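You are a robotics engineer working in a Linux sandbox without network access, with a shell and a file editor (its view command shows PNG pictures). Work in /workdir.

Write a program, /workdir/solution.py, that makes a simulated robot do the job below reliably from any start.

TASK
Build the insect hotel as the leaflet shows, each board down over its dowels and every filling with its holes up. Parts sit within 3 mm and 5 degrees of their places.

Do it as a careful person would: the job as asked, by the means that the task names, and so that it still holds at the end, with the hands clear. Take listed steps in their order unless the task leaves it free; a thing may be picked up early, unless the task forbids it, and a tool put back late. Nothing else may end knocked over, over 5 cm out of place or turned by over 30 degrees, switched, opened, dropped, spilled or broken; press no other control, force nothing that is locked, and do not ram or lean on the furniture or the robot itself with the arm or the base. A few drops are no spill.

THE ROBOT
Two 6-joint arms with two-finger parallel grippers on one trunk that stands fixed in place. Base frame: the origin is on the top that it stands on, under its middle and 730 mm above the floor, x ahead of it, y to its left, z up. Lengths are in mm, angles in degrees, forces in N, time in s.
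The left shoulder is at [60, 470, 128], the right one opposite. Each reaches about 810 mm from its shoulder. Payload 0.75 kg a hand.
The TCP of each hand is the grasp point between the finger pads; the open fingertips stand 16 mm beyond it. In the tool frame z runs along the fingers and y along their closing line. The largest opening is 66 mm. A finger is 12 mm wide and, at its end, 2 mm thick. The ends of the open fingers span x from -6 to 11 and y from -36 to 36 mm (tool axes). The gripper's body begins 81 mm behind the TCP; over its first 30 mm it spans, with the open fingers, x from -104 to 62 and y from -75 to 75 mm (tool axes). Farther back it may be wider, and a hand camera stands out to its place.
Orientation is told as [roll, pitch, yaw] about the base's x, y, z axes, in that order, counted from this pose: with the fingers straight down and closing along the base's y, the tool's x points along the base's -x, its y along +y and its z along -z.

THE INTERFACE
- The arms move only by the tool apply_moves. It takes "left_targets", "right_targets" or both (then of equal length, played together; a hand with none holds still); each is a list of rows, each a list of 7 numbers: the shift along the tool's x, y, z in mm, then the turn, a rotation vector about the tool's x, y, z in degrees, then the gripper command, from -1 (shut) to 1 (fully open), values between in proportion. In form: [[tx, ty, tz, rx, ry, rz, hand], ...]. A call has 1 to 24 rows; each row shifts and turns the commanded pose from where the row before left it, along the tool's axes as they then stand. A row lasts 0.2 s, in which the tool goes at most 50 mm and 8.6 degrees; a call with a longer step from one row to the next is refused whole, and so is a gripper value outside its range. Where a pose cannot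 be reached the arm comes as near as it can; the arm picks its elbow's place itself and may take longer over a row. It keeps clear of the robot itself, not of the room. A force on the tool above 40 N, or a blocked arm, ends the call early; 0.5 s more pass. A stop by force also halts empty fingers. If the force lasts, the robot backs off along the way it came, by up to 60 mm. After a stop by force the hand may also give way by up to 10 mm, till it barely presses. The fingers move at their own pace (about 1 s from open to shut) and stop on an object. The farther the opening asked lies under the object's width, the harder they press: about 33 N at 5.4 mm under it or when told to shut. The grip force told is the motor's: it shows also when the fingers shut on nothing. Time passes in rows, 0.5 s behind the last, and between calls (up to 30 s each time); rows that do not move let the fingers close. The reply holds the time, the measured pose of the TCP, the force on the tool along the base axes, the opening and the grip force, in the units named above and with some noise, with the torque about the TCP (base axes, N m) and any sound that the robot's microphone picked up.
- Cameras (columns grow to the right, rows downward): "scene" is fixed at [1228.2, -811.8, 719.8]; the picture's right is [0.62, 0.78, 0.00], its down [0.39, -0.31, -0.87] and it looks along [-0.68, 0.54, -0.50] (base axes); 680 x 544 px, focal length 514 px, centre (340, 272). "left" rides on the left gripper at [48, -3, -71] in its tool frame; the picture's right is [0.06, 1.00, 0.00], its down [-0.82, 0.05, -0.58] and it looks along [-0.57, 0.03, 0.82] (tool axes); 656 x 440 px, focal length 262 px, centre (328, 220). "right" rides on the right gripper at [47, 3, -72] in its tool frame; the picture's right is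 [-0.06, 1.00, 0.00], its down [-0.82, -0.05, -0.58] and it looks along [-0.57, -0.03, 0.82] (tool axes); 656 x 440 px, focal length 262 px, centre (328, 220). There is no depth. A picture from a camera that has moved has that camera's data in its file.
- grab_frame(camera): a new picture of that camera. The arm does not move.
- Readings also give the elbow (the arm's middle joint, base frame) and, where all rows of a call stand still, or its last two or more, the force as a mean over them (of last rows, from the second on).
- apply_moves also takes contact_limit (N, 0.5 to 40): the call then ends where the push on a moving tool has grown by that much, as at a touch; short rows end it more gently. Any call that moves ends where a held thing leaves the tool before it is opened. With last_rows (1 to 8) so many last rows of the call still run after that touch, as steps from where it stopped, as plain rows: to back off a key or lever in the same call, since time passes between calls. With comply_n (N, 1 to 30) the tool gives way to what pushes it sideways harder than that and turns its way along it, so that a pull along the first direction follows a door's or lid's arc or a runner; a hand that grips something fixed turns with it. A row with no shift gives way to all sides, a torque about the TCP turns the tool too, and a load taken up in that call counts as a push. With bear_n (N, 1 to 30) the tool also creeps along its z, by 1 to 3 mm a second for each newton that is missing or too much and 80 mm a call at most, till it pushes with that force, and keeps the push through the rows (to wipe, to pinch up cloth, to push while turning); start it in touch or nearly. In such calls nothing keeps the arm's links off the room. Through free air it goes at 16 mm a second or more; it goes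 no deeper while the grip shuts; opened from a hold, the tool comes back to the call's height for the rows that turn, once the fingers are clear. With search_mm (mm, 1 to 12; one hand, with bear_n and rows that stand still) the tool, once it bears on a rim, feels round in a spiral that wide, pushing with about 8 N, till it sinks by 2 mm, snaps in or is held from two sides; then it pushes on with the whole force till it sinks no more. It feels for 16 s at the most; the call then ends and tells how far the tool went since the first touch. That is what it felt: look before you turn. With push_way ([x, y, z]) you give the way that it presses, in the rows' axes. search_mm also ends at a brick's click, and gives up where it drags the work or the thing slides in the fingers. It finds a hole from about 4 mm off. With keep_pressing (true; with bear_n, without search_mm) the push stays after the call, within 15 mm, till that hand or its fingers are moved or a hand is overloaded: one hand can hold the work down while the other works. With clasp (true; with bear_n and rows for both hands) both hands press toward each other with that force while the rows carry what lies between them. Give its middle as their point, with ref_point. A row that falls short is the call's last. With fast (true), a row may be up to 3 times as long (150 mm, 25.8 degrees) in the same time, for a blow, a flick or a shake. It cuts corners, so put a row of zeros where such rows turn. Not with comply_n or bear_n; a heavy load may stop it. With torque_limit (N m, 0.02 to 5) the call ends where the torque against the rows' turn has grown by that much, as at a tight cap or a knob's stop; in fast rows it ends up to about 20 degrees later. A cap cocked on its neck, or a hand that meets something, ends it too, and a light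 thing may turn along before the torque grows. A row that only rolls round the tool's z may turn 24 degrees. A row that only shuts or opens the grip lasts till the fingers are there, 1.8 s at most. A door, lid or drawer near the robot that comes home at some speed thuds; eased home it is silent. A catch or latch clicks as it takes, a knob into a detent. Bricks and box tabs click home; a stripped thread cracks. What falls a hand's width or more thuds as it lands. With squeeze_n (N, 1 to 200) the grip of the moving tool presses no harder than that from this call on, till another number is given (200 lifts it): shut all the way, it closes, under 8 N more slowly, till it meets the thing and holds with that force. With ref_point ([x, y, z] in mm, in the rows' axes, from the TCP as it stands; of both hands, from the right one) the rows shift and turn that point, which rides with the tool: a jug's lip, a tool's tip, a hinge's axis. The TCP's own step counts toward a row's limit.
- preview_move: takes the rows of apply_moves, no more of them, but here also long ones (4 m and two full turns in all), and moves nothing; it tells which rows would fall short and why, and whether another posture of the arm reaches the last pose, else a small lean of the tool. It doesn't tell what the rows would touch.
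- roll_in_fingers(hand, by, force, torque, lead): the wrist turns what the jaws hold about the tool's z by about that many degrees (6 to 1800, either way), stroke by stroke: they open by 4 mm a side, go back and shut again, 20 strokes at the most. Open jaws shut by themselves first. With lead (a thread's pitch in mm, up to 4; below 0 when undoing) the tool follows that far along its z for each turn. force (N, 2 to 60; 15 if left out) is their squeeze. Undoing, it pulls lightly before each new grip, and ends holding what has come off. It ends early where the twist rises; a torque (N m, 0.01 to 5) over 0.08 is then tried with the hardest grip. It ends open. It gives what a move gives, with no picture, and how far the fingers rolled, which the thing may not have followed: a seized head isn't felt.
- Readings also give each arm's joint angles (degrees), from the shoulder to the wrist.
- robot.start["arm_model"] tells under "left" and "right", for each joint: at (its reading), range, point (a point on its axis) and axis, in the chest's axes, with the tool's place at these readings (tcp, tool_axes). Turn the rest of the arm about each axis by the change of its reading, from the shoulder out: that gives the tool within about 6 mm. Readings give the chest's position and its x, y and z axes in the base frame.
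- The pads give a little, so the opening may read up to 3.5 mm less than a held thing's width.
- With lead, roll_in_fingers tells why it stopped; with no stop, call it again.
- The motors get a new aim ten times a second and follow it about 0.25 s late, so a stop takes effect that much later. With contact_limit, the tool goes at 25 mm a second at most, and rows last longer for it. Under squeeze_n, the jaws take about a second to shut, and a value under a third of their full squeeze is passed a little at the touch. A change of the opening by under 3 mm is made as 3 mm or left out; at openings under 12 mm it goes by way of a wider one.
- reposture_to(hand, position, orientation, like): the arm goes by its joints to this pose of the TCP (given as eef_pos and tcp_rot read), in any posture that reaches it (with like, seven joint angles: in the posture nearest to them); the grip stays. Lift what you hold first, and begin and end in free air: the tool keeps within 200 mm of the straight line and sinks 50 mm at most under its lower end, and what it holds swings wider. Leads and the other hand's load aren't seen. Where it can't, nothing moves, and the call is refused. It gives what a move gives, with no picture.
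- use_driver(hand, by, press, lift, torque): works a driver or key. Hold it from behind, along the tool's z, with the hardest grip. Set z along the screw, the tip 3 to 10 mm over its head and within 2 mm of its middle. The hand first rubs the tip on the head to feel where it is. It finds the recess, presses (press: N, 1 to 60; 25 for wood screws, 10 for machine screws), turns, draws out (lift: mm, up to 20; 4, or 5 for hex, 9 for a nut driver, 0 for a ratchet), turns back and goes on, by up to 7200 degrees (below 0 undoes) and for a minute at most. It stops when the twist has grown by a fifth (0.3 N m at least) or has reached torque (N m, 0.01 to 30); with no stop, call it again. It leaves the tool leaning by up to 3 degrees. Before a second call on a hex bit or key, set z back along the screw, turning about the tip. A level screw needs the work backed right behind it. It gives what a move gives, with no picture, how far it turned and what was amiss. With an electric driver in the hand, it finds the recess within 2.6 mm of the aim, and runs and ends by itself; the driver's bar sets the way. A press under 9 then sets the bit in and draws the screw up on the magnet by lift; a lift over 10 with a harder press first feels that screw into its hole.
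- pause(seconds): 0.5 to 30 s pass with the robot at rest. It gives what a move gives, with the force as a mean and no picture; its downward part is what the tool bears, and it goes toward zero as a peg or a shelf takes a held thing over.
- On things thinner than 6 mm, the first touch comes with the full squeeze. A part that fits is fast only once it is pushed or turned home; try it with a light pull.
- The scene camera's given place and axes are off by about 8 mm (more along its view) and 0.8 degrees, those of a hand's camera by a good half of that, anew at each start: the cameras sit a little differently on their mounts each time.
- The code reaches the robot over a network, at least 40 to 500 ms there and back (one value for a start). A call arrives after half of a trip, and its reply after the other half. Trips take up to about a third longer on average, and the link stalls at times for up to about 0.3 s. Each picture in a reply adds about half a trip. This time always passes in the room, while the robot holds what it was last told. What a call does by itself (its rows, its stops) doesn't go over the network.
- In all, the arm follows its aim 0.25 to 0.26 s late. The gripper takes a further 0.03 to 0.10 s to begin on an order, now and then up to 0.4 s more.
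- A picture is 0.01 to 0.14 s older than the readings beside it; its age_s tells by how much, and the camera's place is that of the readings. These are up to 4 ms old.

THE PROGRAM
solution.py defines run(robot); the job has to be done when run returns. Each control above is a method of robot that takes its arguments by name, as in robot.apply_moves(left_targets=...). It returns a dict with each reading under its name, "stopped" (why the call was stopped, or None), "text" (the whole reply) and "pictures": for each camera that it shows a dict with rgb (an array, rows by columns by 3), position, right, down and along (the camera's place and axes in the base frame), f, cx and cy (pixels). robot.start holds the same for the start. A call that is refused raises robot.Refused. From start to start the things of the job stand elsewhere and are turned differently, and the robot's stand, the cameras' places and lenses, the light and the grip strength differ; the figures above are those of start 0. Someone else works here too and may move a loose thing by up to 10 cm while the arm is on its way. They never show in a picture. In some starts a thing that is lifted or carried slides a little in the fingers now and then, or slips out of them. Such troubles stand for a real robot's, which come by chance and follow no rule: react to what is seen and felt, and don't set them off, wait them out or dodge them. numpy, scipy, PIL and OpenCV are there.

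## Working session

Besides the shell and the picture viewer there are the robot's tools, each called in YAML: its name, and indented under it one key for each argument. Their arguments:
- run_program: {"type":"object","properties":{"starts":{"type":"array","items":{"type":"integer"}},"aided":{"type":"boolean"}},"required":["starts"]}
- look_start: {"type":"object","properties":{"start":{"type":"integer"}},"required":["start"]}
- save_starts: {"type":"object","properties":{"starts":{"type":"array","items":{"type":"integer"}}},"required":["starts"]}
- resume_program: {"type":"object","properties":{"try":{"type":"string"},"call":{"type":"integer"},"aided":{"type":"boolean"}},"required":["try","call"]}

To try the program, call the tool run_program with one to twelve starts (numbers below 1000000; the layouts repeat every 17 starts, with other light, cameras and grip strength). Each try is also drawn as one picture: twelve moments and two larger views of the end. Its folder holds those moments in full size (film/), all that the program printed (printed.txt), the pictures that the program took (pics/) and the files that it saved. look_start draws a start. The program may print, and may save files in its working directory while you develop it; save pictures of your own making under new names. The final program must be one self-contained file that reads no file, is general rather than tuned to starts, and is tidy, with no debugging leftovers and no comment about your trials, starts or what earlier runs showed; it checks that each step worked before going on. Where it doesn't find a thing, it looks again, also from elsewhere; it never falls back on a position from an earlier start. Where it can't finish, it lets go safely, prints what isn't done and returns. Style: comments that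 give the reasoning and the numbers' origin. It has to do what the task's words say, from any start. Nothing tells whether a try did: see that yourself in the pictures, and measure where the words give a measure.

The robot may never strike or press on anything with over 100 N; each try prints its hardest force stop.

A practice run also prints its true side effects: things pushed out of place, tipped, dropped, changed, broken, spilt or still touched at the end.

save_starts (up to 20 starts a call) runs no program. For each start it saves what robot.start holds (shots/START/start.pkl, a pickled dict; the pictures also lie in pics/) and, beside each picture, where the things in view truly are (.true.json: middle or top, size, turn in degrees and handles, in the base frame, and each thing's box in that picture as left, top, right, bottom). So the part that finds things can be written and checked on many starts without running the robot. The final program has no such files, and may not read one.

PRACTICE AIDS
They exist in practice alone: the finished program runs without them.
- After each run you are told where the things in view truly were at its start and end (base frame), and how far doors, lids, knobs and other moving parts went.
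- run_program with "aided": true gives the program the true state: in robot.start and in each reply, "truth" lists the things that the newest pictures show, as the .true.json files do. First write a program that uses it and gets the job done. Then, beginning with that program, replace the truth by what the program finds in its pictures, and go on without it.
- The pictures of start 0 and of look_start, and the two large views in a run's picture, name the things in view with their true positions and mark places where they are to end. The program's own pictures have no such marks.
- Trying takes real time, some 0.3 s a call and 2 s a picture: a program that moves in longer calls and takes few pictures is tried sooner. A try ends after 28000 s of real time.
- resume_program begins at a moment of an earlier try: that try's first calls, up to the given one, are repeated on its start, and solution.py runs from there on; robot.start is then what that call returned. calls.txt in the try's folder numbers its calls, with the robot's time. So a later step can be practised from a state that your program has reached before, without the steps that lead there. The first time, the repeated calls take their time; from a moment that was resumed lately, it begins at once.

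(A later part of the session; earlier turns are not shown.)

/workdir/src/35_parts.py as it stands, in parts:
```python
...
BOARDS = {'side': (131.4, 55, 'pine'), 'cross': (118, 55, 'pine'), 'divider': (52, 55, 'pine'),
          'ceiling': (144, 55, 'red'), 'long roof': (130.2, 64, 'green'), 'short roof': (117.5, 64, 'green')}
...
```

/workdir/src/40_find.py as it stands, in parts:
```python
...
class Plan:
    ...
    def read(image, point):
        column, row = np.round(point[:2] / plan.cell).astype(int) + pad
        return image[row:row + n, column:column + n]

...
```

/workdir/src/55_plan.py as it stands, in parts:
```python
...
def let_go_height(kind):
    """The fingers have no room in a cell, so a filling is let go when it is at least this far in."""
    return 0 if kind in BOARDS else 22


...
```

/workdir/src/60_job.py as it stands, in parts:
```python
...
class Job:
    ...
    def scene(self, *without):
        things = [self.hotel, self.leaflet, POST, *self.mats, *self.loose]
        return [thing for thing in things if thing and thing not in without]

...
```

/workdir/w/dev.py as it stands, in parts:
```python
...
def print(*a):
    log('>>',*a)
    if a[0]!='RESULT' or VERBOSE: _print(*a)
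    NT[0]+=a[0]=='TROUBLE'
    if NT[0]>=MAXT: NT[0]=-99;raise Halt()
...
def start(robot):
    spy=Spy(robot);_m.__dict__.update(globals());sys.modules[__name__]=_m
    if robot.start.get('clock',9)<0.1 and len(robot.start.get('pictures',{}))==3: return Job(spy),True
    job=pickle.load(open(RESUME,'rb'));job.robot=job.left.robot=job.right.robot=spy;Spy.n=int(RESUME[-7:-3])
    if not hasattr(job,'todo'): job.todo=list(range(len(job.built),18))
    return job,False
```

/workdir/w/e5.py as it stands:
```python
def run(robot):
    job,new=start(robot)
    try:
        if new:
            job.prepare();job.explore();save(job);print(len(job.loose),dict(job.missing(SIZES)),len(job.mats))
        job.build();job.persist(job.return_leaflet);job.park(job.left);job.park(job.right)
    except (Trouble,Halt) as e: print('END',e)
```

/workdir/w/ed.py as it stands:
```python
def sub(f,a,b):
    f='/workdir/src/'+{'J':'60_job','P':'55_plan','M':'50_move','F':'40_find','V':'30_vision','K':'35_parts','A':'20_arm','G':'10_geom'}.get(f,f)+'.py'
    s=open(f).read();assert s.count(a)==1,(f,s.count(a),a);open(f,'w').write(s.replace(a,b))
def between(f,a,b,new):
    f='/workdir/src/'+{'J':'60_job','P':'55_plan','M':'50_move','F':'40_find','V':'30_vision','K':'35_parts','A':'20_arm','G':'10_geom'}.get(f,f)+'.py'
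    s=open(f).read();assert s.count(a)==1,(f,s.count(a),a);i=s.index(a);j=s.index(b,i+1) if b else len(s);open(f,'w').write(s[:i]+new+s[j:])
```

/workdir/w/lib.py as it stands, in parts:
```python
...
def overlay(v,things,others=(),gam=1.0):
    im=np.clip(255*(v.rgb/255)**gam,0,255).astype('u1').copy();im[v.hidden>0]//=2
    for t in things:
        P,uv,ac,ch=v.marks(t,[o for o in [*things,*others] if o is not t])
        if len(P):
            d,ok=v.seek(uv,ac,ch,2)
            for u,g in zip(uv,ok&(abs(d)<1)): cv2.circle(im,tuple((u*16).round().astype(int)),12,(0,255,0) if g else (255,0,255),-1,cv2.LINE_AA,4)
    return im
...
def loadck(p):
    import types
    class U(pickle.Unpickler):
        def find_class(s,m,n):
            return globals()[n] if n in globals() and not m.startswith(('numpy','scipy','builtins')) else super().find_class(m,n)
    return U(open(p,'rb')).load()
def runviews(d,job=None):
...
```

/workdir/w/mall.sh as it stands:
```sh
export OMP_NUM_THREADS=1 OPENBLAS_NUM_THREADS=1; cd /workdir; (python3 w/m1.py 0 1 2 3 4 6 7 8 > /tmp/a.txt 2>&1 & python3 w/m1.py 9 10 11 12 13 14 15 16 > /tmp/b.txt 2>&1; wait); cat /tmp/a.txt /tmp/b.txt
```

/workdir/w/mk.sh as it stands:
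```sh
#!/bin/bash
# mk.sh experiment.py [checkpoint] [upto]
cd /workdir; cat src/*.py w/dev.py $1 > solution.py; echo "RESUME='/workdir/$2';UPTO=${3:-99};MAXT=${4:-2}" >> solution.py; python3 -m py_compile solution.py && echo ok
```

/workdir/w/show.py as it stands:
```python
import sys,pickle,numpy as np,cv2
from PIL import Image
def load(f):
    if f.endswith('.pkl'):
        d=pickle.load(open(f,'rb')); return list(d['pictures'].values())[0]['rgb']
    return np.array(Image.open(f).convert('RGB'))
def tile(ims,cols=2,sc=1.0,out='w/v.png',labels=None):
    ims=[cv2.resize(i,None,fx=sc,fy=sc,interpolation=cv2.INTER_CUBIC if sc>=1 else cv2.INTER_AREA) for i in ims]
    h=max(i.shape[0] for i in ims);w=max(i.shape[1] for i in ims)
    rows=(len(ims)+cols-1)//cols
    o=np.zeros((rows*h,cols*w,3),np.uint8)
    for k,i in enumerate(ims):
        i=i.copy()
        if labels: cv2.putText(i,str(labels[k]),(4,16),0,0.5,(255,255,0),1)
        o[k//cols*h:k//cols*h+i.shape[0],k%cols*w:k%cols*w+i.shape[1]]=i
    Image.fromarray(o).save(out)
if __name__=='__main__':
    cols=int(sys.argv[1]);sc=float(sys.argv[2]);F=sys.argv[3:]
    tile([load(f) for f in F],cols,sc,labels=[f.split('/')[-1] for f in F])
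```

```bash
cd /workdir; python3 - <<'E'
exec(open('w/ed.py').read())
sub('P',"    return 0 if kind in BOARDS else 22\n","    return 0 if kind in BOARDS else 28 if kind == 'log' else 22\n")
E
time bash w/mall.sh
```

```text
0 11 <Hl 9/9 t20 w32> si45 <Hr 11/25 t35 w12> <Hl 15/15 t35 w56> si20 cr21 cr26/5 di20 di26 <Hl 12/12 t25 w12> ce20 lo6 sh26 <Hl 8/8 t25 w12> bl29 bl20 br20 br20~ br45 re26 re20 re20 re20 lo19
1 7 <Hr 7/7 t15 w32> si20 si20 cr20 cr20/5 di20 di20 ce20 lo21 sh21 <Hr 8/8 t0 w12> bl24 bl20 br34 br34 re24 re21 re43 re20~ re20 lo33
2 7 si20 <Hl 12/12 t5 w12> si21 cr20 cr20 di21 di20 ce20 lo20 sh5 <Ll 31/31 t32 w3> bl21 bl38/15 br21 br36 re20 re30 re35 re44/5 lo25 <Ll 31/31 t32 w3>
3 8 <Hr 6/6 t5 w32> si20 si20 cr35 cr10/5 di20 di21 ce20 lo20 sh20 <Hr 6/6 t0 w12> bl44 bl20 br40 br45 re30 re30 re41 re41~ re20 lo29
4 8 si20 <Hl 11/13 t5 w12> <Hl 4/4 t15 w12> si20 cr21 cr21 di21 di21 ce21 lo21 sh5 <Ll 29/29 t32 w3> bl25 bl44 br21 br45/5 re20 re20 re20 re46 lo36 <Ll 29/29 t32 w3>
6 7 si25 <Hr 9/14 t15 w12> <Hr 6/6 t45 w12> si35 cr20 cr25/15 di20 di30/5 ce20 lo20 <Hr 10/10 t35 w12> sh31/10 <Lr 3/3 t35 w3> <Hr 6/6 t35 w12> bl40 bl47/-15~ bl20 br35 br25 re40 re42 re49~ re35 (none) lo21 <Lr 3/3 t35 w3>
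7 7 <Hr 7/7 t10 w32> si21 si20 cr20 cr20 di21 di21 ce20 lo6 sh26 <Ll 34/34 t32 w3> bl36 bl37 br26 br20 re40 re35 re30 re29 lo35 <Ll 33/33 t32 w3>
8 6 si20 <Hr 9/9 t45 w12> si26 cr21 cr20 di21 di21 ce21 lo21 sh20 <Ll 33/33 t32 w3> bl41 bl20 br31 br41~ br25 re25 re19 re19 re41~ re20 lo20 <Ll 33/33 t32 w3>
9 10 <Hl 7/7 t45 w32> si20 si35 cr45 cr15/21 di31 di31/5 ce21 lo21 sh20/10 <Hr 7/7 t15 w12> bl40 bl20 br34 br22 re25 re20 re19 re10~ re40~ re20 lo29
10 8 <Hr 9/9 t35 w32> si6 <Hr 10/10 t15 w12> si35 cr21 cr10/21 di20 di26/5 <Hr 13/13 t35 w12> ce21 lo5 sh20/10 <Hr 9/9 t30 w12> bl45 bl25 br45 br56 re34 re30 re24 re43 lo39
11 7 <Hr 7/7 t10 w32> si20 si46 cr19 cr20 di21 di20 ce21 lo6 sh20 <Ll 28/28 t32 w3> <Hr 11/11 t15 w12> bl21 bl31 br26 br41 re25 re26 re20 re50/-10~ re20 lo20 <Ll 29/29 t32 w3>
12 7 <Hr 5/5 t25 w32> si20 si40 cr40 cr20/15 di35 di35 ce20 lo15 sh20/5 <Ll 5/5 t43 w3> <Hr 7/7 t15 w12> bl35 bl20 br35 br45/5 re25 re23 re46 re43 lo34 <Lr 5/5 t43 w3>
13 7 <Hr 8/8 t15 w32> si20 si20 cr21 cr20 di21 di20 ce20 lo5 sh20 <Ll 31/31 t32 w3> bl36 bl30 br20 br45 re35 re34 re45 re41~ re25 lo20 <Ll 31/31 t32 w3>
14 9 <Hr 17/17 t50 w46> si20 si31 cr20 cr10/10 di20 di25 ce26 lo21 <Hr 11/11 t45 w12> sh30 <Hr 7/7 t20 w12> bl29 bl20 br34 br15/5 re20 re20 re19 re26 lo19
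15 7 <Hr 15/15 t30 w56> si19 si20 cr20 cr15/5 di20 di20 ce25 lo20 <Hr 12/12 t35 w12> sh20 <Hr 7/7 t30 w12> bl25 bl19 br34/5 br50~ br20 re18 re21 re19 re47/-21 lo19
16 7 <Hr 3/3 t5 w32> si20 si30 cr35 cr20 di25 di21 ce20 lo20 sh20 <Hr 8/8 t35 w12> bl41 bl40/15 br26 br20 re40 re40 re45/15 re20/-5~ re30 lo21
real	1m9.868s
user	2m12.838s
sys	0m3.288s
```

```bash
cd /workdir; w/mk.sh w/e5.py none 99 5
```

```text
ok
```

run_program:
  starts: [2,0]

```text
start 2: the program ran to its end; ended at 1547 s after 795 calls; force stops 0; side effects: none; picture: runs/026_start2/film.png
truly, at the start (base frame, mm): hotel back board middle [369.0, 51.0, 12.0], turned -49.0 degrees; hotel side board middle [198.0, -256.0, 37.0], turned 39.0 degrees; hotel side board middle [92.0, -126.0, 37.0], turned 39.0 degrees; hotel cross board middle [145.0, -191.0, 37.0], turned 39.0 degrees; hotel cross board middle [251.0, -321.0, 37.0], turned 39.0 degrees; hotel divider middle [312.0, -187.0, 37.0], turned 39.0 degrees; hotel divider middle [242.0, -101.0, 37.0], turned 39.0 degrees; hotel ceiling board middle [171.0, -224.0, 37.0], turned 39.0 degrees; long roof board middle [118.0, -159.0, 41.0], turned 39.0 degrees; short roof board middle [225.0, -289.0, 41.0], turned 39.0 degrees; drilled nest block middle [664.0, 65.0, 31.0], turned 88.0 degrees; drilled nest block middle [684.0, 277.0, 34.0], turned 162.0 degrees; clay nest brick middle [722.0, 216.0, 34.0], turned 46.0 degrees; clay nest brick middle [546.0, 301.0, 34.0], turned 130.0 degrees; reed bundle middle [686.0, 165.0, 34.0], turned -79.0 degrees; reed bundle middle [563.0, 16.0, 25.0], turned 170.0 degrees
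truly, at the end (base frame, mm): hotel back board middle [386.0, -38.0, 12.0], turned -126.0 degrees; hotel side board middle [384.0, 45.0, 40.0], turned -36.0 degrees; hotel side board middle [306.0, -62.0, 40.0], turned 144.0 degrees; hotel cross board middle [297.0, 27.0, 40.0], turned 54.0 degrees; hotel cross board middle [350.0, -12.0, 40.0], turned 54.0 degrees; hotel divider middle [323.0, 8.0, 40.0], turned 143.0 degrees; hotel divider middle [377.0, -31.0, 40.0], turned 144.0 degrees; hotel ceiling board middle [404.0, -51.0, 40.0], turned 54.0 degrees; long roof board middle [465.0, -44.0, 44.0], turned 99.0 degrees; short roof board middle [409.0, -112.0, 44.0], turned 9.0 degrees; drilled nest block middle [343.0, 35.0, 37.0], turned -36.0 degrees; drilled nest block middle [358.0, -59.0, 37.0], turned 144.0 degrees; clay nest brick middle [385.0, 4.0, 37.0], turned 54.0 degrees; clay nest brick middle [407.0, -12.0, 37.0], turned 54.0 degrees; reed bundle middle [302.0, -1.0, 37.0], turned -98.0 degrees; reed bundle middle [323.0, -17.0, 37.0], turned 147.0 degrees
18 {} 2
TROUBLE 2 the right arm stopped: stopped in row 7 (right hand): the held thing left the tool; the commanded pose is now the measured one
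TROUBLE 15 the reeds is not where it was
TROUBLE 18 the left arm stopped: out of reach
TROUBLE 18 the left arm stopped: out of reach
TROUBLE 18 the left arm stopped: out of reach
END

start 0: the program ran to its end; ended at 1635 s after 951 calls; force stops 0; side effects: none; picture: runs/026_start0/film.png
truly, at the start (base frame, mm): hotel back board middle [498.0, 23.0, 12.0], turned -178.0 degrees; hotel side board middle [574.0, -310.0, 37.0], turned 88.0 degrees; hotel side board middle [407.0, -306.0, 37.0], turned 88.0 degrees; hotel cross board middle [490.0, -308.0, 37.0], turned 88.0 degrees; hotel cross board middle [658.0, -312.0, 37.0], turned 88.0 degrees; hotel divider middle [596.0, -179.0, 37.0], turned 88.0 degrees; hotel divider middle [486.0, -176.0, 37.0], turned 88.0 degrees; hotel ceiling board middle [532.0, -309.0, 37.0], turned 88.0 degrees; long roof board middle [449.0, -307.0, 41.0], turned 88.0 degrees; short roof board middle [616.0, -311.0, 41.0], turned 88.0 degrees; drilled nest block middle [592.0, 225.0, 34.0], turned 143.0 degrees; drilled nest block middle [543.0, 420.0, 34.0], turned -45.0 degrees; clay nest brick middle [513.0, 322.0, 34.0], turned -79.0 degrees; clay nest brick middle [687.0, 423.0, 13.0], turned -86.0 degrees; reed bundle middle [399.0, 432.0, 34.0], turned 131.0 degrees; reed bundle middle [509.0, 209.0, 34.0], turned 33.0 degrees
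truly, at the end (base frame, mm): hotel back board middle [470.0, -14.0, 12.0], turned -140.0 degrees; hotel side board middle [386.0, -17.0, 40.0], turned -50.0 degrees; hotel side board middle [488.0, 68.0, 40.0], turned 130.0 degrees; hotel cross board middle [398.0, 71.0, 40.0], turned 40.0 degrees; hotel cross board middle [441.0, 20.0, 40.0], turned 40.0 degrees; hotel divider middle [462.0, -5.0, 40.0], turned -50.0 degrees; hotel divider middle [419.0, 46.0, 40.0], turned -50.0 degrees; hotel ceiling board middle [484.0, -30.0, 40.0], turned 40.0 degrees; long roof board middle [545.0, -37.0, 44.0], turned 85.0 degrees; short roof board middle [475.0, -91.0, 44.0], turned -5.0 degrees; drilled nest block middle [437.0, -27.0, 37.0], turned 130.0 degrees; drilled nest block middle [445.0, 68.0, 37.0], turned -50.0 degrees; clay nest brick middle [496.0, 6.0, 37.0], turned -140.0 degrees; clay nest brick middle [480.0, 27.0, 37.0], turned -140.0 degrees; reed bundle middle [393.0, 4.0, 37.0], turned 97.0 degrees; reed bundle middle [375.0, 26.0, 37.0], turned 21.0 degrees
18 {} 2
TROUBLE 4 the hotel is not where it was
TROUBLE 4 the divider does not show in the fingers as it should
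```

View /workdir/runs/026_start2/film.png

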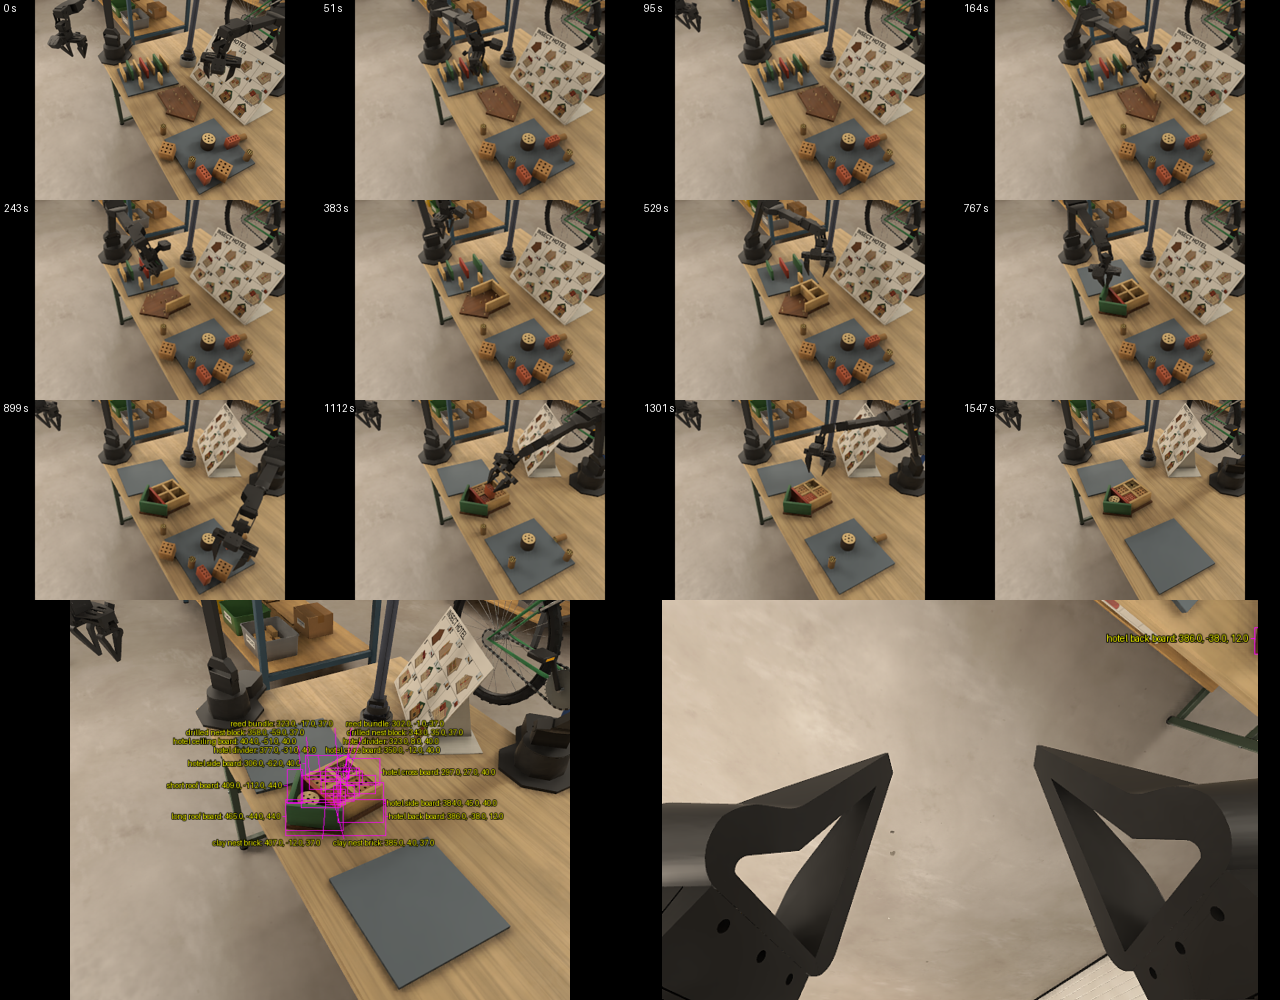

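```bash
cd /workdir; grep -E "STEP|TAKE|>>|TEXT|CHECK" runs/026_start2/log.txt | cut -c1-200 | grep -v CHECK; tail -50 runs/026_start2/log.txt | cut -c1-220
```

```text
[48 110s] >> 18 {} 2
[48 110s] STEP bring_hotel 0
[48 110s] STEP advance 0
[48 110s] TAKE side [ 191.8 -253.    10.5] [-0.  0.  1.] grip 84 [-31.7   0.   40. ] way [ 0.3  0.2 -0.9] skew 0 fam 12
[76 170s] >> RESULT side [ 0.2 -0.1 -0.3  0.1 -0.  -0. ] -0.2860158790343803
[76 170s] STEP bring_hotel 1
[99 214s] STEP advance 1
[99 214s] TAKE side [  85.2 -123.8   10.2] [ 0. -0.  1.] grip 84 [-31.7   0.   40. ] way [ 0.3  0.2 -0.9] skew 0 fam 12
[127 272s] >> RESULT side [ 0.1  0.1  0.  -0.4  0.1 -0.1] 0.13523829590755554
[127 272s] STEP advance 2
[127 272s] TAKE cross [ 247.  -318.1    6.7] [ 0. -0.  1.] grip 84 [-25.   0.  40.] way [ 0.3  0.2 -0.9] skew 0 fam 12
[135 287s] TEXT stopped in row 7 (right hand): the held thing left the tool; the commanded pose is now the measured one ['stopped in row 7 (right hand): the held thing left the tool; the commanded pos
[135 287s] >> TROUBLE 2 the right arm stopped: stopped in row 7 (right hand): the held thing left the tool; the commanded pose is now the measured one
[140 295s] TAKE cross [ 140.3 -188.9    6.7] [-0.  0.  1.] grip 75 [-25.   0.  40.] way [ 0.1  0.1 -1. ] skew 0 fam 3
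[178 365s] >> RESULT cross [-0.2  0.3 -0.2 -0.3  0.2 -0.3] -0.008986912577114481
[178 365s] STEP advance 3
[186 383s] TAKE cross [ 236.3 -326.7   11.3] [0. 0. 1.] grip 84 [-25.   0.  40.] way [ 0.3  0.2 -0.9] skew 0 fam 12
[223 449s] >> RESULT cross [-0.1 -0.1  0.1 -0.1  0.3 -0. ] 0.30717765319781165
[223 449s] STEP advance 4
[223 449s] TAKE divider [ 305.2 -182.6    9.9] [-0.  0.  1.] grip 84 [ 0.  0. 40.] way [ 0.3  0.2 -0.9] skew 0 fam 12
[269 529s] >> RESULT divider [ 0.5 -0.4  0.1 -0.2 -0.3 -0.1] 0.23003704666027147
[269 529s] STEP advance 5
[269 529s] TAKE divider [235.4 -96.7   8.1] [-0. -0.  1.] grip 84 [ 0.  0. 40.] way [ 0.3  0.2 -0.9] skew 0 fam 12
[304 588s] >> RESULT divider [ 0.2 -0.  -0.  -0.4 -0.2 -0. ] 0.08299081374117634
[304 588s] STEP advance 6
[304 588s] TAKE ceiling [ 167.1 -222.1    4.2] [-0.  0.  1.] grip 84 [-38.   0.  40.] way [ 0.3  0.2 -0.9] skew 0 fam 12
[348 664s] >> RESULT ceiling [-0.4  0.1  0.   0.2  0.3 -0. ] 0.2448514042836223
[348 664s] STEP advance 7
[348 664s] TAKE long roof [ 113.8 -153.1    3.7] [-0.  0.  1.] grip 84 [-31.1   0.   49. ] way [ 0.3  0.2 -0.9] skew 0 fam 12
[385 728s] >> RESULT long roof [-0.3  0.1 -0.5 -0.  -0.1  0.2] -0.489604572740177
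[385 728s] STEP advance 8
[385 728s] TAKE short roof [ 221.  -285.8    6.6] [-0. -0.  1.] grip 75 [-24.8   0.   49. ] way [ 0.1  0.1 -1. ] skew 0 fam 3
[431 809s] >> RESULT short roof [-0.   0.   0.2  0.4  0.1  0.1] 0.3064096102044118
[431 809s] STEP clear_leaflet 9
[471 880s] STEP bring_hotel 9
[471 880s] STEP advance 9
[471 880s] TAKE block [675.  282.3  10.3] [-0. -0.  1.] grip 360 [ 0.  0. 40.] way [ 0.5 -0.1 -0.9] skew 0 fam 12
[499 945s] >> RESULT block [ 0.3 -0.  -0.1  1.3 -1.   0.2] 0.515838967608417
[499 945s] STEP advance 10
[499 945s] TAKE block [654.8  71.8   4.3] [ 0.1 -0.1  1. ] grip 367 [ 0. 12. 40.] way [ 0.6  0.1 -0.8] skew 15 fam 19
[528 1006s] >> RESULT block [-0.7  0.4  0.   0.1  1.1 -0.3] 0.38295385865207265
[528 1006s] STEP advance 11
[528 1006s] TAKE brick [537.6 305.5  10.5] [-0. -0.  1.] grip 342 [ 0.  0. 40.] way [ 0.3  0.3 -0.9] skew 0 fam 24
[556 1060s] >> RESULT brick [ 0.5  2.8  0.1  0.  -0.2 -0.2] 0.16132581009865987
[556 1060s] STEP advance 12
[556 1060s] TAKE brick [714.9 220.3   7.7] [ 0. -0.  1.] grip 346 [ 0.  0. 40.] way [ 0.5 -0.4 -0.8] skew 0 fam 28
[630 1198s] >> RESULT brick [0.6 0.8 0.1 0.4 0.2 0.1] 0.18553417730083055
[630 1198s] STEP advance 13
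[630 1198s] TAKE reeds [581.2 369.3   8.2] [0. 0. 1.] grip 1962 [ 1.3 -0.3 40. ] way [ 0.3 -0.1 -0.9] skew 0 fam 4
[657 1254s] >> RESULT reeds [ 0.3 -0.2  0.2  0.1 -0.1 -0.2] 0.26713711242260274
[657 1254s] STEP advance 14
[657 1254s] TAKE reeds [555.5  20.    0.3] [0. 0. 1.] grip 1800 [ 1.4 -1.4 40. ] way [ 0.4 -0.3 -0.9] skew 0 fam 6
[685 1308s] >> RESULT reeds [-0.5 -0.6 -0.7 -0.3  0.6 -0.1] -0.6372077992410752
[685 1308s] STEP advance 15
[685 1308s] TAKE reeds [679.9 168.8  10. ] [ 0. -0.  1.] grip 1883 [ 2.  -1.2 40. ] way [ 0.5 -0.2 -0.8] skew 0 fam 7
[689 1317s] >> TROUBLE 15 the reeds is not where it was
[692 1324s] TAKE reeds [503.2 321.3  15.4] [-0.6  0.8 -0. ] grip 1557 [-0. -3. 40.] way [ 0.4 -0.6 -0.7] skew 0 fam 9
[720 1388s] >> RESULT reeds [ 0.8  0.  -0.4 -0.2  0.   0. ] -0.3595462110725691
[720 1388s] STEP advance 16
[728 1405s] TAKE reeds [607.5 120.2   9.6] [ 0. -0.  1.] grip 1881 [ 1.4 -0.8 40. ] way [ 0.4 -0.2 -0.9] skew 0 fam 5
[755 1457s] >> RESULT reeds [-0.2  0.3 -0.1 -0.3  0.8  0.1] -0.022857386164744753
[755 1457s] STEP advance 17
[755 1457s] TAKE log [566.6 212.5   9.8] [-0.  0.  1.] grip 1882 [ 1.7 -1.  40. ] way [ 0.4 -0.3 -0.9] skew 0 fam 6
[787 1515s] >> RESULT log [-0.9  1.   0.4  0.  -0.2  0.5] 0.41867447087899734
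[787 1515s] STEP return_leaflet 18
[789 1524s] TEXT None ['left hand out of reach, approached as far as the arm can: row 6 (row 6: joint 1 at its end (1 is at the shoulder); short by 7.0 mm and 1.0 degrees)']
[789 1524s] >> TROUBLE 18 the left arm stopped: out of reach
[791 1528s] TEXT None ["left hand out of reach, approached as far as the arm can: row 10 (row 10: the arm can't take that pose from this posture; short by 27.0 mm and 5.0 degrees)"]
[791 1528s] >> TROUBLE 18 the left arm stopped: out of reach
[795 1547s] TEXT None ['left hand out of reach, approached as far as the arm can: row 24 (row 24: joint 1 at its end (1 is at the shoulder); short by 12.0 mm and 5.0 degrees)']
[795 1547s] >> TROUBLE 18 the left arm stopped: out of reach
[795 1547s] >> END 
[755 1457s] CHECKPOINT 755
[755 1457s] STEP advance 17
[755 1457s] TAKE log [566.6 212.5   9.8] [-0.  0.  1.] grip 1882 [ 1.7 -1.  40. ] way [ 0.4 -0.3 -0.9] skew 0 fam 6
[756 1462s] l travel 14 [565. 214. 147.] err [ 1.5 -1.3 -2.1 -1.   0.2  0. ] dq [  29   34    3 -144  -57   76] F [ 4.6 -1.6 -0.1] op 65.5 
[757 1462s] fit 0757_0 log [-0.8  0.8 -1.2  1.   2.   0. ] 51 0.96
[758 1464s] l travel 2 [565. 213.  95.] err [ 0.3 -2.   0.3 -0.  -0.  -0.5] dq [-10  20 -38 -25  20  49] F [ 1.3 -0.2  2.4] op 65.5 
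[759 1464s] fit 0759_1 log [ 0.7 -0.2 -0.   0.  -1.3 -0.7] 72 0.96
[760 1467s] l settle 4 [564. 214.  83.] err [ 0.  -1.3 -0.3 -0.6  0.1  0.3] dq [  2   4  11 -69 -35   3] F [ 0.8 -0.1  2. ] op 65.5 
[761 1469s] l settle 4 [563. 214.  83.] err [-0.8 -0.8 -0.1  0.2  0.   0. ] dq [-19  -3   3  37   7 -42] F [-0.3  0.1  1.8] op 65.5 
[762 1471s] l slide 3 [564. 217.  64.] err [ 0.5  1.7 -0.3  0.2 -0.1  0.4] dq [  7  -6  15  51 -15 -58] F [ 0.4 -1.   2.1] op 65.5 
[763 1473s] l settle 4 [564. 216.  64.] err [ 0.5  0.9 -1.1  0.  -0.1  0. ] dq [ 10   6  16  -4 -30  16] F [ 0.2 -0.6  2.8] op 65.5 
[764 1475s] l grip 0 55.3
[765 1478s] l rise 7 [565. 218. 154.] err [0.5 1.6 1.  0.4 0.3 0.1] dq [ 10  12 -53  33  80 -16] F [ 0.2  0.  -4.6] op 55.3 
[766 1481s] l travel 9 [423. -68. 150.] err [-0.3 -2.9 -3.5  1.  -0.5 -0. ] dq [ -45  158 -232   94  136   -1] F [-5.9 11.2 -2.8] op 55.3 
[767 1481s] fit 0767_2 log [ 0.9 -0.7  0.7 -0.7 -0.7  0.2] 69 1.0
[767 1481s] fit 0767_3 hotel [-0.1  2.3 -0.3 -0.1  0.1  0. ] 131 0.82
[767 1481s] AIM foot [ 2.3 -0.8 83.6] up [ 0.7 -0.8] yaw 30.1 max 84.8
[768 1483s] l slide 2 [426. -66. 125.] err [  1.    0.7 -10.7   0.2   0.5  -0.1] dq [  23   27  137  -35 -122    9] F [ 1.8 -4.5  2. ] op 55.3 
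[769 1483s] fit 0769_4 log [-0.1  0.   0.1 -0.  -0.1 -0. ] 69 0.99
[769 1483s] fit 0769_5 hotel [ 0.3 -0.3  0.3 -0.1  0.1 -0.1] 195 0.74
[769 1483s] AIM foot [-0.7 -0.8 58. ] up [-0.2  0.5] yaw 29.9 max 59.0
[770 1486s] l settle 4 [425. -67. 138.] err [ 0.7  0.6  4.3  0.1 -0.6  0.1] dq [-11 -25 -20  63  22 -11] F [ 2.  -4.2 -3.5] op 55.3 
[771 1488s] l settle 4 [425. -68. 137.] err [-0.3 -0.4  3.5 -0.2 -0.1  0.2] dq [ -7  -5 -52   7  40 -17] F [  7.9 -12.7   1.2] op 55.3 
[772 1490s] l settle 4 [425. -67. 131.] err [ 0.3  0.4 -3.   0.   0.2  0.1] dq [  9   7  37 -18 -29  -6] F [ 1.1 -2.9 -3.6] op 55.3 
[773 1493s] l settle 4 [425. -67. 136.] err [ 0.1  0.1  2.7 -0.1 -0.4  0.1] dq [-10 -24   5  41  -5 -24] F [  7.6 -13.2   0.9] op 55.3 
[778 1500s] l sink 25.0 True [  0.5   0.3 -23.1  -0.1  -0.1   0.1] F [  7.2 -13.4   0.9]
[779 1500s] fit 0779_6 log [-0.   0.   0.1  0.1 -0.1 -0. ] 60 0.97
[779 1500s] fit 0779_7 hotel [-0.4 -0.3  0.7 -0.2 -0.1 -0.2] 231 0.77
[779 1500s] AIM foot [ 0.1  0.2 46.6] up [ 0.4 -0.6] yaw 30.4 max 47.7
[780 1504s] l insert 9 [426. -66.  70.] err [ 0.9  0.5  4.4 -0.3 -0.3  0.2] dq [  3 -46  16  25  -6 -29] F [-0.1 -0.6  1. ] op 55.3 
[782 1506s] l grip 65.3 65.5
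[783 1508s] l rise 4 [425. -67. 131.] err [-1.1 -0.4  6.3 -0.3  0.1 -0.2] dq [  0 -26 -70 -45  71  40] F [ 0.  -0.9 -3.7] op 65.5 
[784 1510s] l travel 3 [402. -45. 141.] err [ 1.2 -0.3  1.6 -0.2  0.   0.1] dq [ 13  31 -86 -15  41   8] F [-7.2 11.5 -2.9] op 65.5 
[785 1510s] fit 0785_8 hotel [ 0.2 -0.5 -0.1 -0.1  0.   0.1] 452 0.79
[786 1515s] l travel 15 [445. -15. 126.] err [-0.3  0.8  0.5 -0.6 -0.1 -0.4] dq [ 20 -61 128 -63 -62 112] F [-7.4  5.6 -0.7] op 65.5 
[787 1515s] fit 0787_9 hotel [ 1.1  0.3 -0.3  0.4 -0.1  0.3] 837 0.67
[787 1515s] fit 0787_0 log [-0.9  1.   0.4  0.  -0.2  0.5] 92 0.86
[787 1515s] >> RESULT log [-0.9  1.   0.4  0.  -0.2  0.5] 0.41867447087899734
[787 1515s] CHECKPOINT 787
[787 1515s] STEP return_leaflet 18
[789 1524s] TEXT None ['left hand out of reach, approached as far as the arm can: row 6 (row 6: joint 1 at its end (1 is at the shoulder); short by 7.0 mm and 1.0 degrees)']
[789 1524s] >> TROUBLE 18 the left arm stopped: out of reach
[790 1525s] l rise 1 [ 16. 321. 466.] err [ 7.9  1.6 -0.1  0.1  1.2  0. ] dq [ -86 -140   22   33   62  -49] F [-1.5  0.8  2.4] op 18.5 
[791 1528s] TEXT None ["left hand out of reach, approached as far as the arm can: row 10 (row 10: the arm can't take that pose from this posture; short by 27.0 mm and 5.0 degrees)"]
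[791 1528s] >> TROUBLE 18 the left arm stopped: out of reach
[792 1530s] l rise 1 [ 93. 323. 487.] err [ 6.9 -3.2 -2.5  1.8 -1.9  2.1] dq [-20008    -74    -34  15081  -5304  -7208] F [ 0.7  0.7 -2.4] op 66.1 
[793 1536s] l travel 15 [308.  35. 193.] err [  0.7  -4.4 -19.    2.5  -0.4   0.3] dq [-79 238 -33 155  -6 -82] F [-2.8  4.4 -0.4] op 66.1 
[795 1547s] TEXT None ['left hand out of reach, approached as far as the arm can: row 24 (row 24: joint 1 at its end (1 is at the shoulder); short by 12.0 mm and 5.0 degrees)']
[795 1547s] >> TROUBLE 18 the left arm stopped: out of reach
[795 1547s] >> END 
```

```bash
cd /workdir; python3 - <<'E'
import pickle
s=pickle.load(open('shots/2/start.pkl','rb'))
for side in ('left','right'):
    m=s['arm_model'][side]
    print(side,[(j['at'],j['range']) for j in m['joints']] if 'joints' in m else m)
E
grep -n -A48 "STEP clear_leaflet" runs/026_start2/log.txt | cut -c1-190; sed -n '/TAKE cross/,/TAKE cross/p' runs/026_start2/log.txt | head -22 | cut -c1-200
```

```text
left {'at': [42.12, 13.35, 0.0, 75.29, -0.09, 92.03, 42.03], 'range': [[-175.0, 175.0], [-104.0, 70.0], [0.0, 0.0], [2.0, 178.0], [-175.0, 175.0], [-105.0, 126.0], [-175.0, 175.0]], 'point': [[60.0, 470.0, -48.0], [60.0, 470.0, 0.0], [60.0, 470.0, 0.0], [154.3, 384.7, 278.2], [302.7, 250.6, 283.0], [376.8, 183.6, 285.3], [376.0, 184.5, 180.6]], 'axis': [[0.0, 0.0, -1.0], [0.6707, 0.7418, 0.0], [0.0, 0.0, 0.0], [0.6707, 0.7418, 0.0], [-0.7416, 0.6705, -0.0238], [0.6706, 0.7418, 0.0016], [0.0075, -0.0089, 0.9999]], 'slides': [False, False, False, False, False, False, False], 'tcp': [375.4, 185.3, 85.6], 'tool_axes': [[-1.0, 0.0007, 0.0067], [0.0008, 1.0, 0.0089], [-0.0067, 0.0089, -0.9999]]}
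right {'at': [-0.1, -4.01, 0.0, 98.27, 0.04, 86.34, -0.23], 'range': [[-175.0, 175.0], [-104.0, 70.0], [0.0, 0.0], [2.0, 178.0], [-175.0, 175.0], [-105.0, 126.0], [-175.0, 175.0]], 'point': [[60.0, -470.0, -48.0], [60.0, -470.0, 0.0], [60.0, -470.0, 0.0], [98.4, -470.1, 303.5], [297.9, -470.4, 288.6], [397.6, -470.6, 281.2], [396.5, -470.5, 176.4]], 'axis': [[0.0, 0.0, 1.0], [0.0017, 1.0, 0.0], [0.0, 0.0, 0.0], [0.0017, 1.0, 0.0], [0.9972, -0.0017, -0.0743], [0.0018, 1.0, 0.0007], [-0.0106, 0.0007, -0.9999]], 'slides': [False, False, False, False, False, False, False], 'tcp': [395.6, -470.4, 81.4], 'tool_axes': [[-1.0, -0.0014, 0.0098], [-0.0014, 1.0, 0.0008], [-0.0098, 0.0007, -1.0]]}
516:[431 809s] STEP clear_leaflet 9
517-[432 814s] r travel 14 [ 382. -560.  326.] err [-0.9 -3.2 -5.8  1.9 -0.1  0.1] dq [-160  -12  136  190  -77 -105] F [-0.6 -0.2 -4.6] op 65.8 
518-[434 821s] l travel 24 [148. 304. 337.] err [ 1.4  1.1 -2.   0.4 -1.1 -0. ] dq [-111  -30   78  149   -1  -53] F [-0.9 -3.2  2.2] op 17.8 
519-[435 821s] fit 0435_8 leaflet [-7.8  0.2  6.9  0.  -0.  -1.2] 22 0.5
520-[436 823s] l travel 2 [142. 310. 292.] err [-1.1 -0.1 -0.5 -0.4  0.9  0.9] dq [ 31   0  -2 -61  -4 -90] F [-0.7 -3.1  3.3] op 17.8 
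521-[437 823s] fit 0437_9 leaflet [ 4.3  7.2  0.9  0.  -0.9 -0.9] 58 0.66
522-[438 826s] l settle 4 [151. 317. 280.] err [ 1.5  0.1  0.7  0.1 -0.7 -0.1] dq [-18   2   1  62  -4  17] F [-0.9 -3.4  3.2] op 17.8 
523-[439 828s] l settle 4 [149. 317. 279.] err [ 0.3  0.2  0.1  0.3 -0.2  0. ] dq [-24  16 -11  28  28 -11] F [-0.7 -2.5  4. ] op 17.8 
524-[440 831s] l slide 5 [151. 317. 250.] err [ 1.5  0.1  2.7 -0.5 -0.4  0.1] dq [ 30 -23 -22  22 -20  20] F [ 1.4 -2.3  6.2] op 18.5 
525-[441 833s] l settle 4 [149. 317. 247.] err [-0.3 -0.  -0.4  0.1  0.2  0.2] dq [  2  14  -5 -12  13 -15] F [ 1.  -2.1  3.1] op 17.8 
526-[442 834s] l grip 0 2.8
527-[443 836s] l drag 2 [133. 309. 247.] err [-2.8 -0.5 -2.8  0.4  0.7 -0. ] dq [-72  21  24 -21  23 -83] F [ 1.5 -2.1  2.8] op 2.8 
528-[444 838s] l drag 2 [125. 311. 247.] err [-3.4  0.4 -2.4  0.6  0.5 -0.4] dq [-138    0   22   36   46 -105] F [ 0.7 -4.9  0.9] op 2.8 
529-[445 839s] l drag 2 [112. 299. 246.] err [-0.5 -2.6 -3.2  1.5  0.2  0.3] dq [-148  146  -27  107   47 -179] F [ 1.4  2.4 -4.4] op 2.8 
530-[446 841s] l drag 2 [ 89. 290. 247.] err [-1.8 -2.5 -2.9  1.6  0.1  0.2] dq [-88 156 -41  28  65 -99] F [ 3.1  3.5 -4.2] op 2.8 
531-[447 842s] l drag 2 [ 70. 285. 247.] err [-1.7 -1.6 -2.8  1.4 -0.  -0. ] dq [ -4 124 -29 -37  38   2] F [ 3.6  3.1 -3.5] op 2.8 
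532-[448 844s] l drag 2 [ 49. 279. 247.] err [-1.8 -1.3 -2.6  1.3 -0.3  0.1] dq [-19 127 -33 -19  51 -20] F [3.7 2.  0.2] op 2.8 
533-[449 845s] l drag 2 [ 30. 272. 247.] err [-1.2 -1.1 -2.4  1.2 -0.6  0.3] dq [ -6 119 -34 -10  55 -16] F [ 3.3  3.2 -0.3] op 2.8 
534-[450 847s] l drag 2 [  9. 265. 247.] err [-1.8 -1.2 -2.5  1.3 -0.6  0. ] dq [ 17 129 -48 -43  49  36] F [ 3.6  3.3 -1.1] op 2.8 
535-[451 848s] l drag 2 [-10. 257. 247.] err [-1.1 -1.9 -2.3  0.8 -0.9  0. ] dq [ 11 115 -32   3  27  28] F [5.2 2.7 0. ] op 2.8 
536-[452 850s] l drag 2 [-32. 251. 248.] err [-2.6 -2.4 -2.   0.3 -0.7 -0.3] dq [-23 102 -21  29 -12   4] F [4.  1.8 0.1] op 2.8 
537-[453 851s] l drag 2 [-52. 241. 248.] err [-3.4 -2.1 -1.6  0.5 -0.6 -0.5] dq [ -6 106 -49 -15  -6  51] F [3.5 2.  4.5] op 2.8 
538-[454 853s] l drag 2 [-68. 236. 248.] err [-0.9 -1.2 -1.7  0.3 -0.8 -0.1] dq [ -9  71 -18  23  22  16] F [6.7 2.9 1.7] op 2.8 
539-[455 854s] l drag 2 [-90. 228. 248.] err [-1.1 -1.2 -1.5  0.5 -0.8 -0.1] dq [ -1  82 -40   7  39  40] F [6.5 4.  2.7] op 2.8 
540-[456 856s] l drag 2 [-109.  224.  248.] err [-0.3 -2.  -1.5  0.2 -1.   0.1] dq [  5  83 -35  36  41  16] F [7.  3.8 3.2] op 2.8 
541-[457 857s] l drag 2 [-132.  209.  249.] err [-1.9 -1.1 -1.1  0.5 -0.2 -0.6] dq [ 18  44 -33 -39 -15  90] F [6.1 6.4 6.8] op 2.8 
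542-[458 858s] l drag 1 [-131.  210.  249.] err [-1.8  1.  -1.2  0.5 -0.4 -0.4] dq [-23  39 -25 -26  32  43] F [-4.1 -4.7  3.7] op 2.8 
543-[460 860s] l grip 12.8 12.6
544-[461 863s] l rise 5 [-137.  210.  309.] err [-5.3 -0.9 -7.9  1.7 -0.9 -0.9] dq [ 12 140 -24 -98   6 102] F [ 4.7  2.1 -3.5] op 12.6 
545-[462 866s] l travel 9 [-78. 196. 335.] err [ 2.2 -1.7 -0.3  0.4  0.4  0.5] dq [ 88  18 -14 -59  11  13] F [ 0.7  4.1 -4.9] op 12.6 
546-[464 869s] l travel 6 [-113.  200.  336.] err [ 1.2  0.9  0.9 -0.3 -0.6 -0. ] dq [-32 -14  -3  71  25  -3] F [ 3.9  4.7 -4.1] op 12.6 
547-[466 874s] l travel 12 [-54. 176. 337.] err [-0.9  0.5  1.8 -0.7  1.5 -0.1] dq [  55  -73   47 -122  -93   25] F [-1.2 -3.4  2.4] op 12.6 
548-[468 878s] l travel 7 [-23. 315. 410.] err [ 3.2  3.6  2.1 -0.4 -0.6  0.5] dq [-94 -51 -21 123  68 -73] F [ 0.  -2.6  4.3] op 12.6 
549-[470 880s] l travel 2 [-54. 314. 406.] err [-6.  -5.4 -1.8  0.3 -0.1 -0.2] dq [ -8 122 -35 -21 -58  -3] F [ 1.9  1.5 -4.6] op 12.6 
550-[471 880s] CHECKPOINT 471
551-[471 880s] STEP bring_hotel 9
552-[471 880s] CHECKPOINT 471
553-[471 880s] STEP advance 9
554-[471 880s] TAKE block [675.  282.3  10.3] [-0. -0.  1.] grip 360 [ 0.  0. 40.] way [ 0.5 -0.1 -0.9] skew 0 fam 12
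555-[473 894s] l travel 25 [672. 283. 133.] err [  3.7  -0.3 -17.4  -0.5   1.5  -0.3] dq [  44  229 -123 -137   25   88] F [-2.1  0.3  1.1] op 66.1 
556-[474 894s] fit 0474_0 block [ 0.4 -2.3 -2.9  0.5  0.6 -0.5] 80 0.84
557-[475 896s] l travel 2 [669. 286.  86.] err [-2.9  2.7 -8.1  0.9  0.9  0. ] dq [ -2  23  76  72  15 -21] F [ 1.6 -0.5  2.7] op 66.1 
558-[476 896s] fit 0476_1 block [-0.4  0.3  0.5  0.5  0.1 -0.2] 106 0.81
559-[477 899s] l settle 4 [671. 282.  85.] err [-0.6 -1.5  1.5 -0.2 -0.2 -0. ] dq [-12 -24  22  -6 -19  -8] F [-0.1 -0.5  1.5] op 66.1 
560-[478 901s] l settle 4 [671. 283.  84.] err [-0.7 -0.3  1.4 -0.1 -0.1  0. ] dq [ -4 -29  28   1 -10  -6] F [ 0.9 -0.2  3.1] op 66.1 
561-[479 903s] l slide 3 [671. 283.  65.] err [-0.5  0.3  0.4  0.  -0.1 -0. ] dq [  0 -23  38   5 -25   3] F [ 1.5 -1.1  1.7] op 66.1 
562-[480 905s] l grip 0 51.8
563-[481 908s] l rise 7 [671. 286. 147.] err [-0.2  1.1 -4.6  0.4  0.4 -0.1] dq [ 4 31 14 16  5 14] F [-9.7  3.  -3. ] op 51.8 
564-[482 913s] l travel 17 [350. -60. 151.] err [-0.9 -3.1 -0.3  0.6 -1.5 -0.1] dq [-74  53 -57 196  15 -85] F [-0.4  0.4  1.4] op 51.8 
[127 272s] TAKE cross [ 247.  -318.1    6.7] [ 0. -0.  1.] grip 84 [-25.   0.  40.] way [ 0.3  0.2 -0.9] skew 0 fam 12
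[128 277s] r travel 10 [ 226. -336.  153.] err [-0.1  0.3  1.7  2.1 -0.6 -0.2] dq [-145 -131   75  194 -112 -180] F [2.8 3.7 2. ] op 22.8 
[129 277s] fit 0129_5 cross [-1.3  1.5  2.5 -0.1  0.1 -0. ] 81 1.0
[130 279s] r travel 2 [ 224. -337.   97.] err [ 0.1 -1.8 -4.5 -0.9  0.8  0.2] dq [-36 109   9  -7   0 -54] F [-0.7 -1.2  4. ] op 22.8 
[131 279s] fit 0131_6 cross [ 0.7 -0.4 -0.3 -0.5  0.2  0. ] 126 0.96
[132 282s] r settle 4 [ 225. -334.   90.] err [ 0.3  0.8  0.5 -0.2 -0.2  0.1] dq [ 48   7 -13 -55  -1  66] F [ 0.4 -1.5  3.7] op 22.8 
[133 284s] r slide 3 [ 225. -334.   66.] err [ 0.   0.8  0.3  0.1  0.1 -0.1] dq [ 15  10 -13   1   4  29] F [-1.   0.3  4.6] op 22.8 
[134 285s] r grip 0 10.8
[135 287s] TEXT stopped in row 7 (right hand): the held thing left the tool; the commanded pose is now the measured one ['stopped in row 7 (right hand): the held thing left the tool; the commanded pos
[135 287s] >> TROUBLE 2 the right arm stopped: stopped in row 7 (right hand): the held thing left the tool; the commanded pose is now the measured one
[137 290s] r grip 10.0 10.1
[138 292s] r rise 4 [ 225. -338.  191.] err [-0.1 -2.   0.9  0.1  0.1 -0.3] dq [-63 -31  -2  24  34 -38] F [ 0.   0.7 -4.7] op 10.1 
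[139 295s] r travel 10 [317. -54. 193.] err [  0.3   3.5 -10.1  -1.6   0.4   0.1] dq [  39  199 -132  -50   92   24] F [-6.1 -9.2 -4. ] op 65.5 
[140 295s] TAKE cross [ 140.3 -188.9    6.7] [-0.  0.  1.] grip 75 [-25.   0.  40.] way [ 0.1  0.1 -1. ] skew 0 fam 3
[186 383s] TAKE cross [ 236.3 -326.7   11.3] [0. 0. 1.] grip 84 [-25.   0.  40.] way [ 0.3  0.2 -0.9] skew 0 fam 12
[187 388s] r travel 9 [ 220. -342.  158.] err [ 4.6  0.9  1.1  0.4 -0.9 -0.5] dq [ -31   29  -14  -37 -106   31] F [4.1 2.4 3.1] op 22.8 
[188 388s] fit 0188_2 cross [-0.2  0.  -1.3 -0.  -0.1  0. ] 80 1.0
[189 390s] r travel 2 [ 214. -342.   98.] err [-1.7  1.9 -4.7 -0.4  1.   0.7] dq [ 25 124  11  63 -32 -71] F [-1.   0.3  4.3] op 22.8 
[190 390s] fit 0190_3 cross [ 1.6 -0.1 -1.   0.4 -0.3 -0.1] 126 0.97
[191 393s] r settle 4 [ 216. -344.   90.] err [-0.4 -0.6  0.6 -0.1 -0.1 -0.1] dq [ 19 -28   2 -36  23  47] F [-1.2 -0.7  4.3] op 22.8 
[192 395s] r slide 4 [ 216. -344.   67.] err [-0.3 -1.2  0.9 -0.3  0.1 -0.3] dq [  7 -22 -15 -43  64  59] F [-1.   0.5  3.7] op 22.8 
[193 396s] r grip 0 10.8
```

```bash
cd /workdir; ls runs/026_start2/pics | sed -n '/^4[3-7]/p' | grep png | tr '\n' ' '; python3 w/show.py 3 0.66 runs/026_start2/ov/{0435_8,0437_9}.jpg $(ls runs/026_start2/pics/4[6-7]*.png | head -7)
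```

```text
432_right.png 434_right.png 436_right.png 442_right.png 444_right.png 454_right.png 457_right.png 464_right.png 471_right.png 477_right.png 
```

```bash
cd /workdir; cat > /tmp/a.py <<'E'
exec(open('/workdir/w/lib.py').read())
job=loadck('runs/026_start2/ck0471.pk');V=runviews('runs/026_start2');j0=loadck('runs/026_start2/ck0431.pk')
ims=[]
for n in V:
    if 432<n<472: ims.append(cv2.resize(overlay(V[n],[job.leaflet if n>460 else j0.leaflet],job.scene(job.leaflet)),None,fx=.66,fy=.66,interpolation=cv2.INTER_AREA));print(n)
ims+=[0*ims[0]]*(-len(ims)%3)
cv2.imwrite('w/v.png',np.vstack([np.hstack(ims[i:i+3]) for i in range(0,len(ims),3)])[...,::-1])
print(j0.leaflet.T,job.leaflet.T)
E
python3 /tmp/a.py
```

```text
435
437
463
465
467
469
471
[[  0.76   0.65   0.01 263.98]
 [ -0.65   0.76   0.01 202.04]
 [  0.    -0.02   1.    -1.89]
 [  0.     0.     0.     1.  ]] [[  0.33   0.94   0.01 -64.97]
 [ -0.94   0.33  -0.03  91.88]
 [ -0.03  -0.     1.     5.21]
 [  0.     0.     0.     1.  ]]
```

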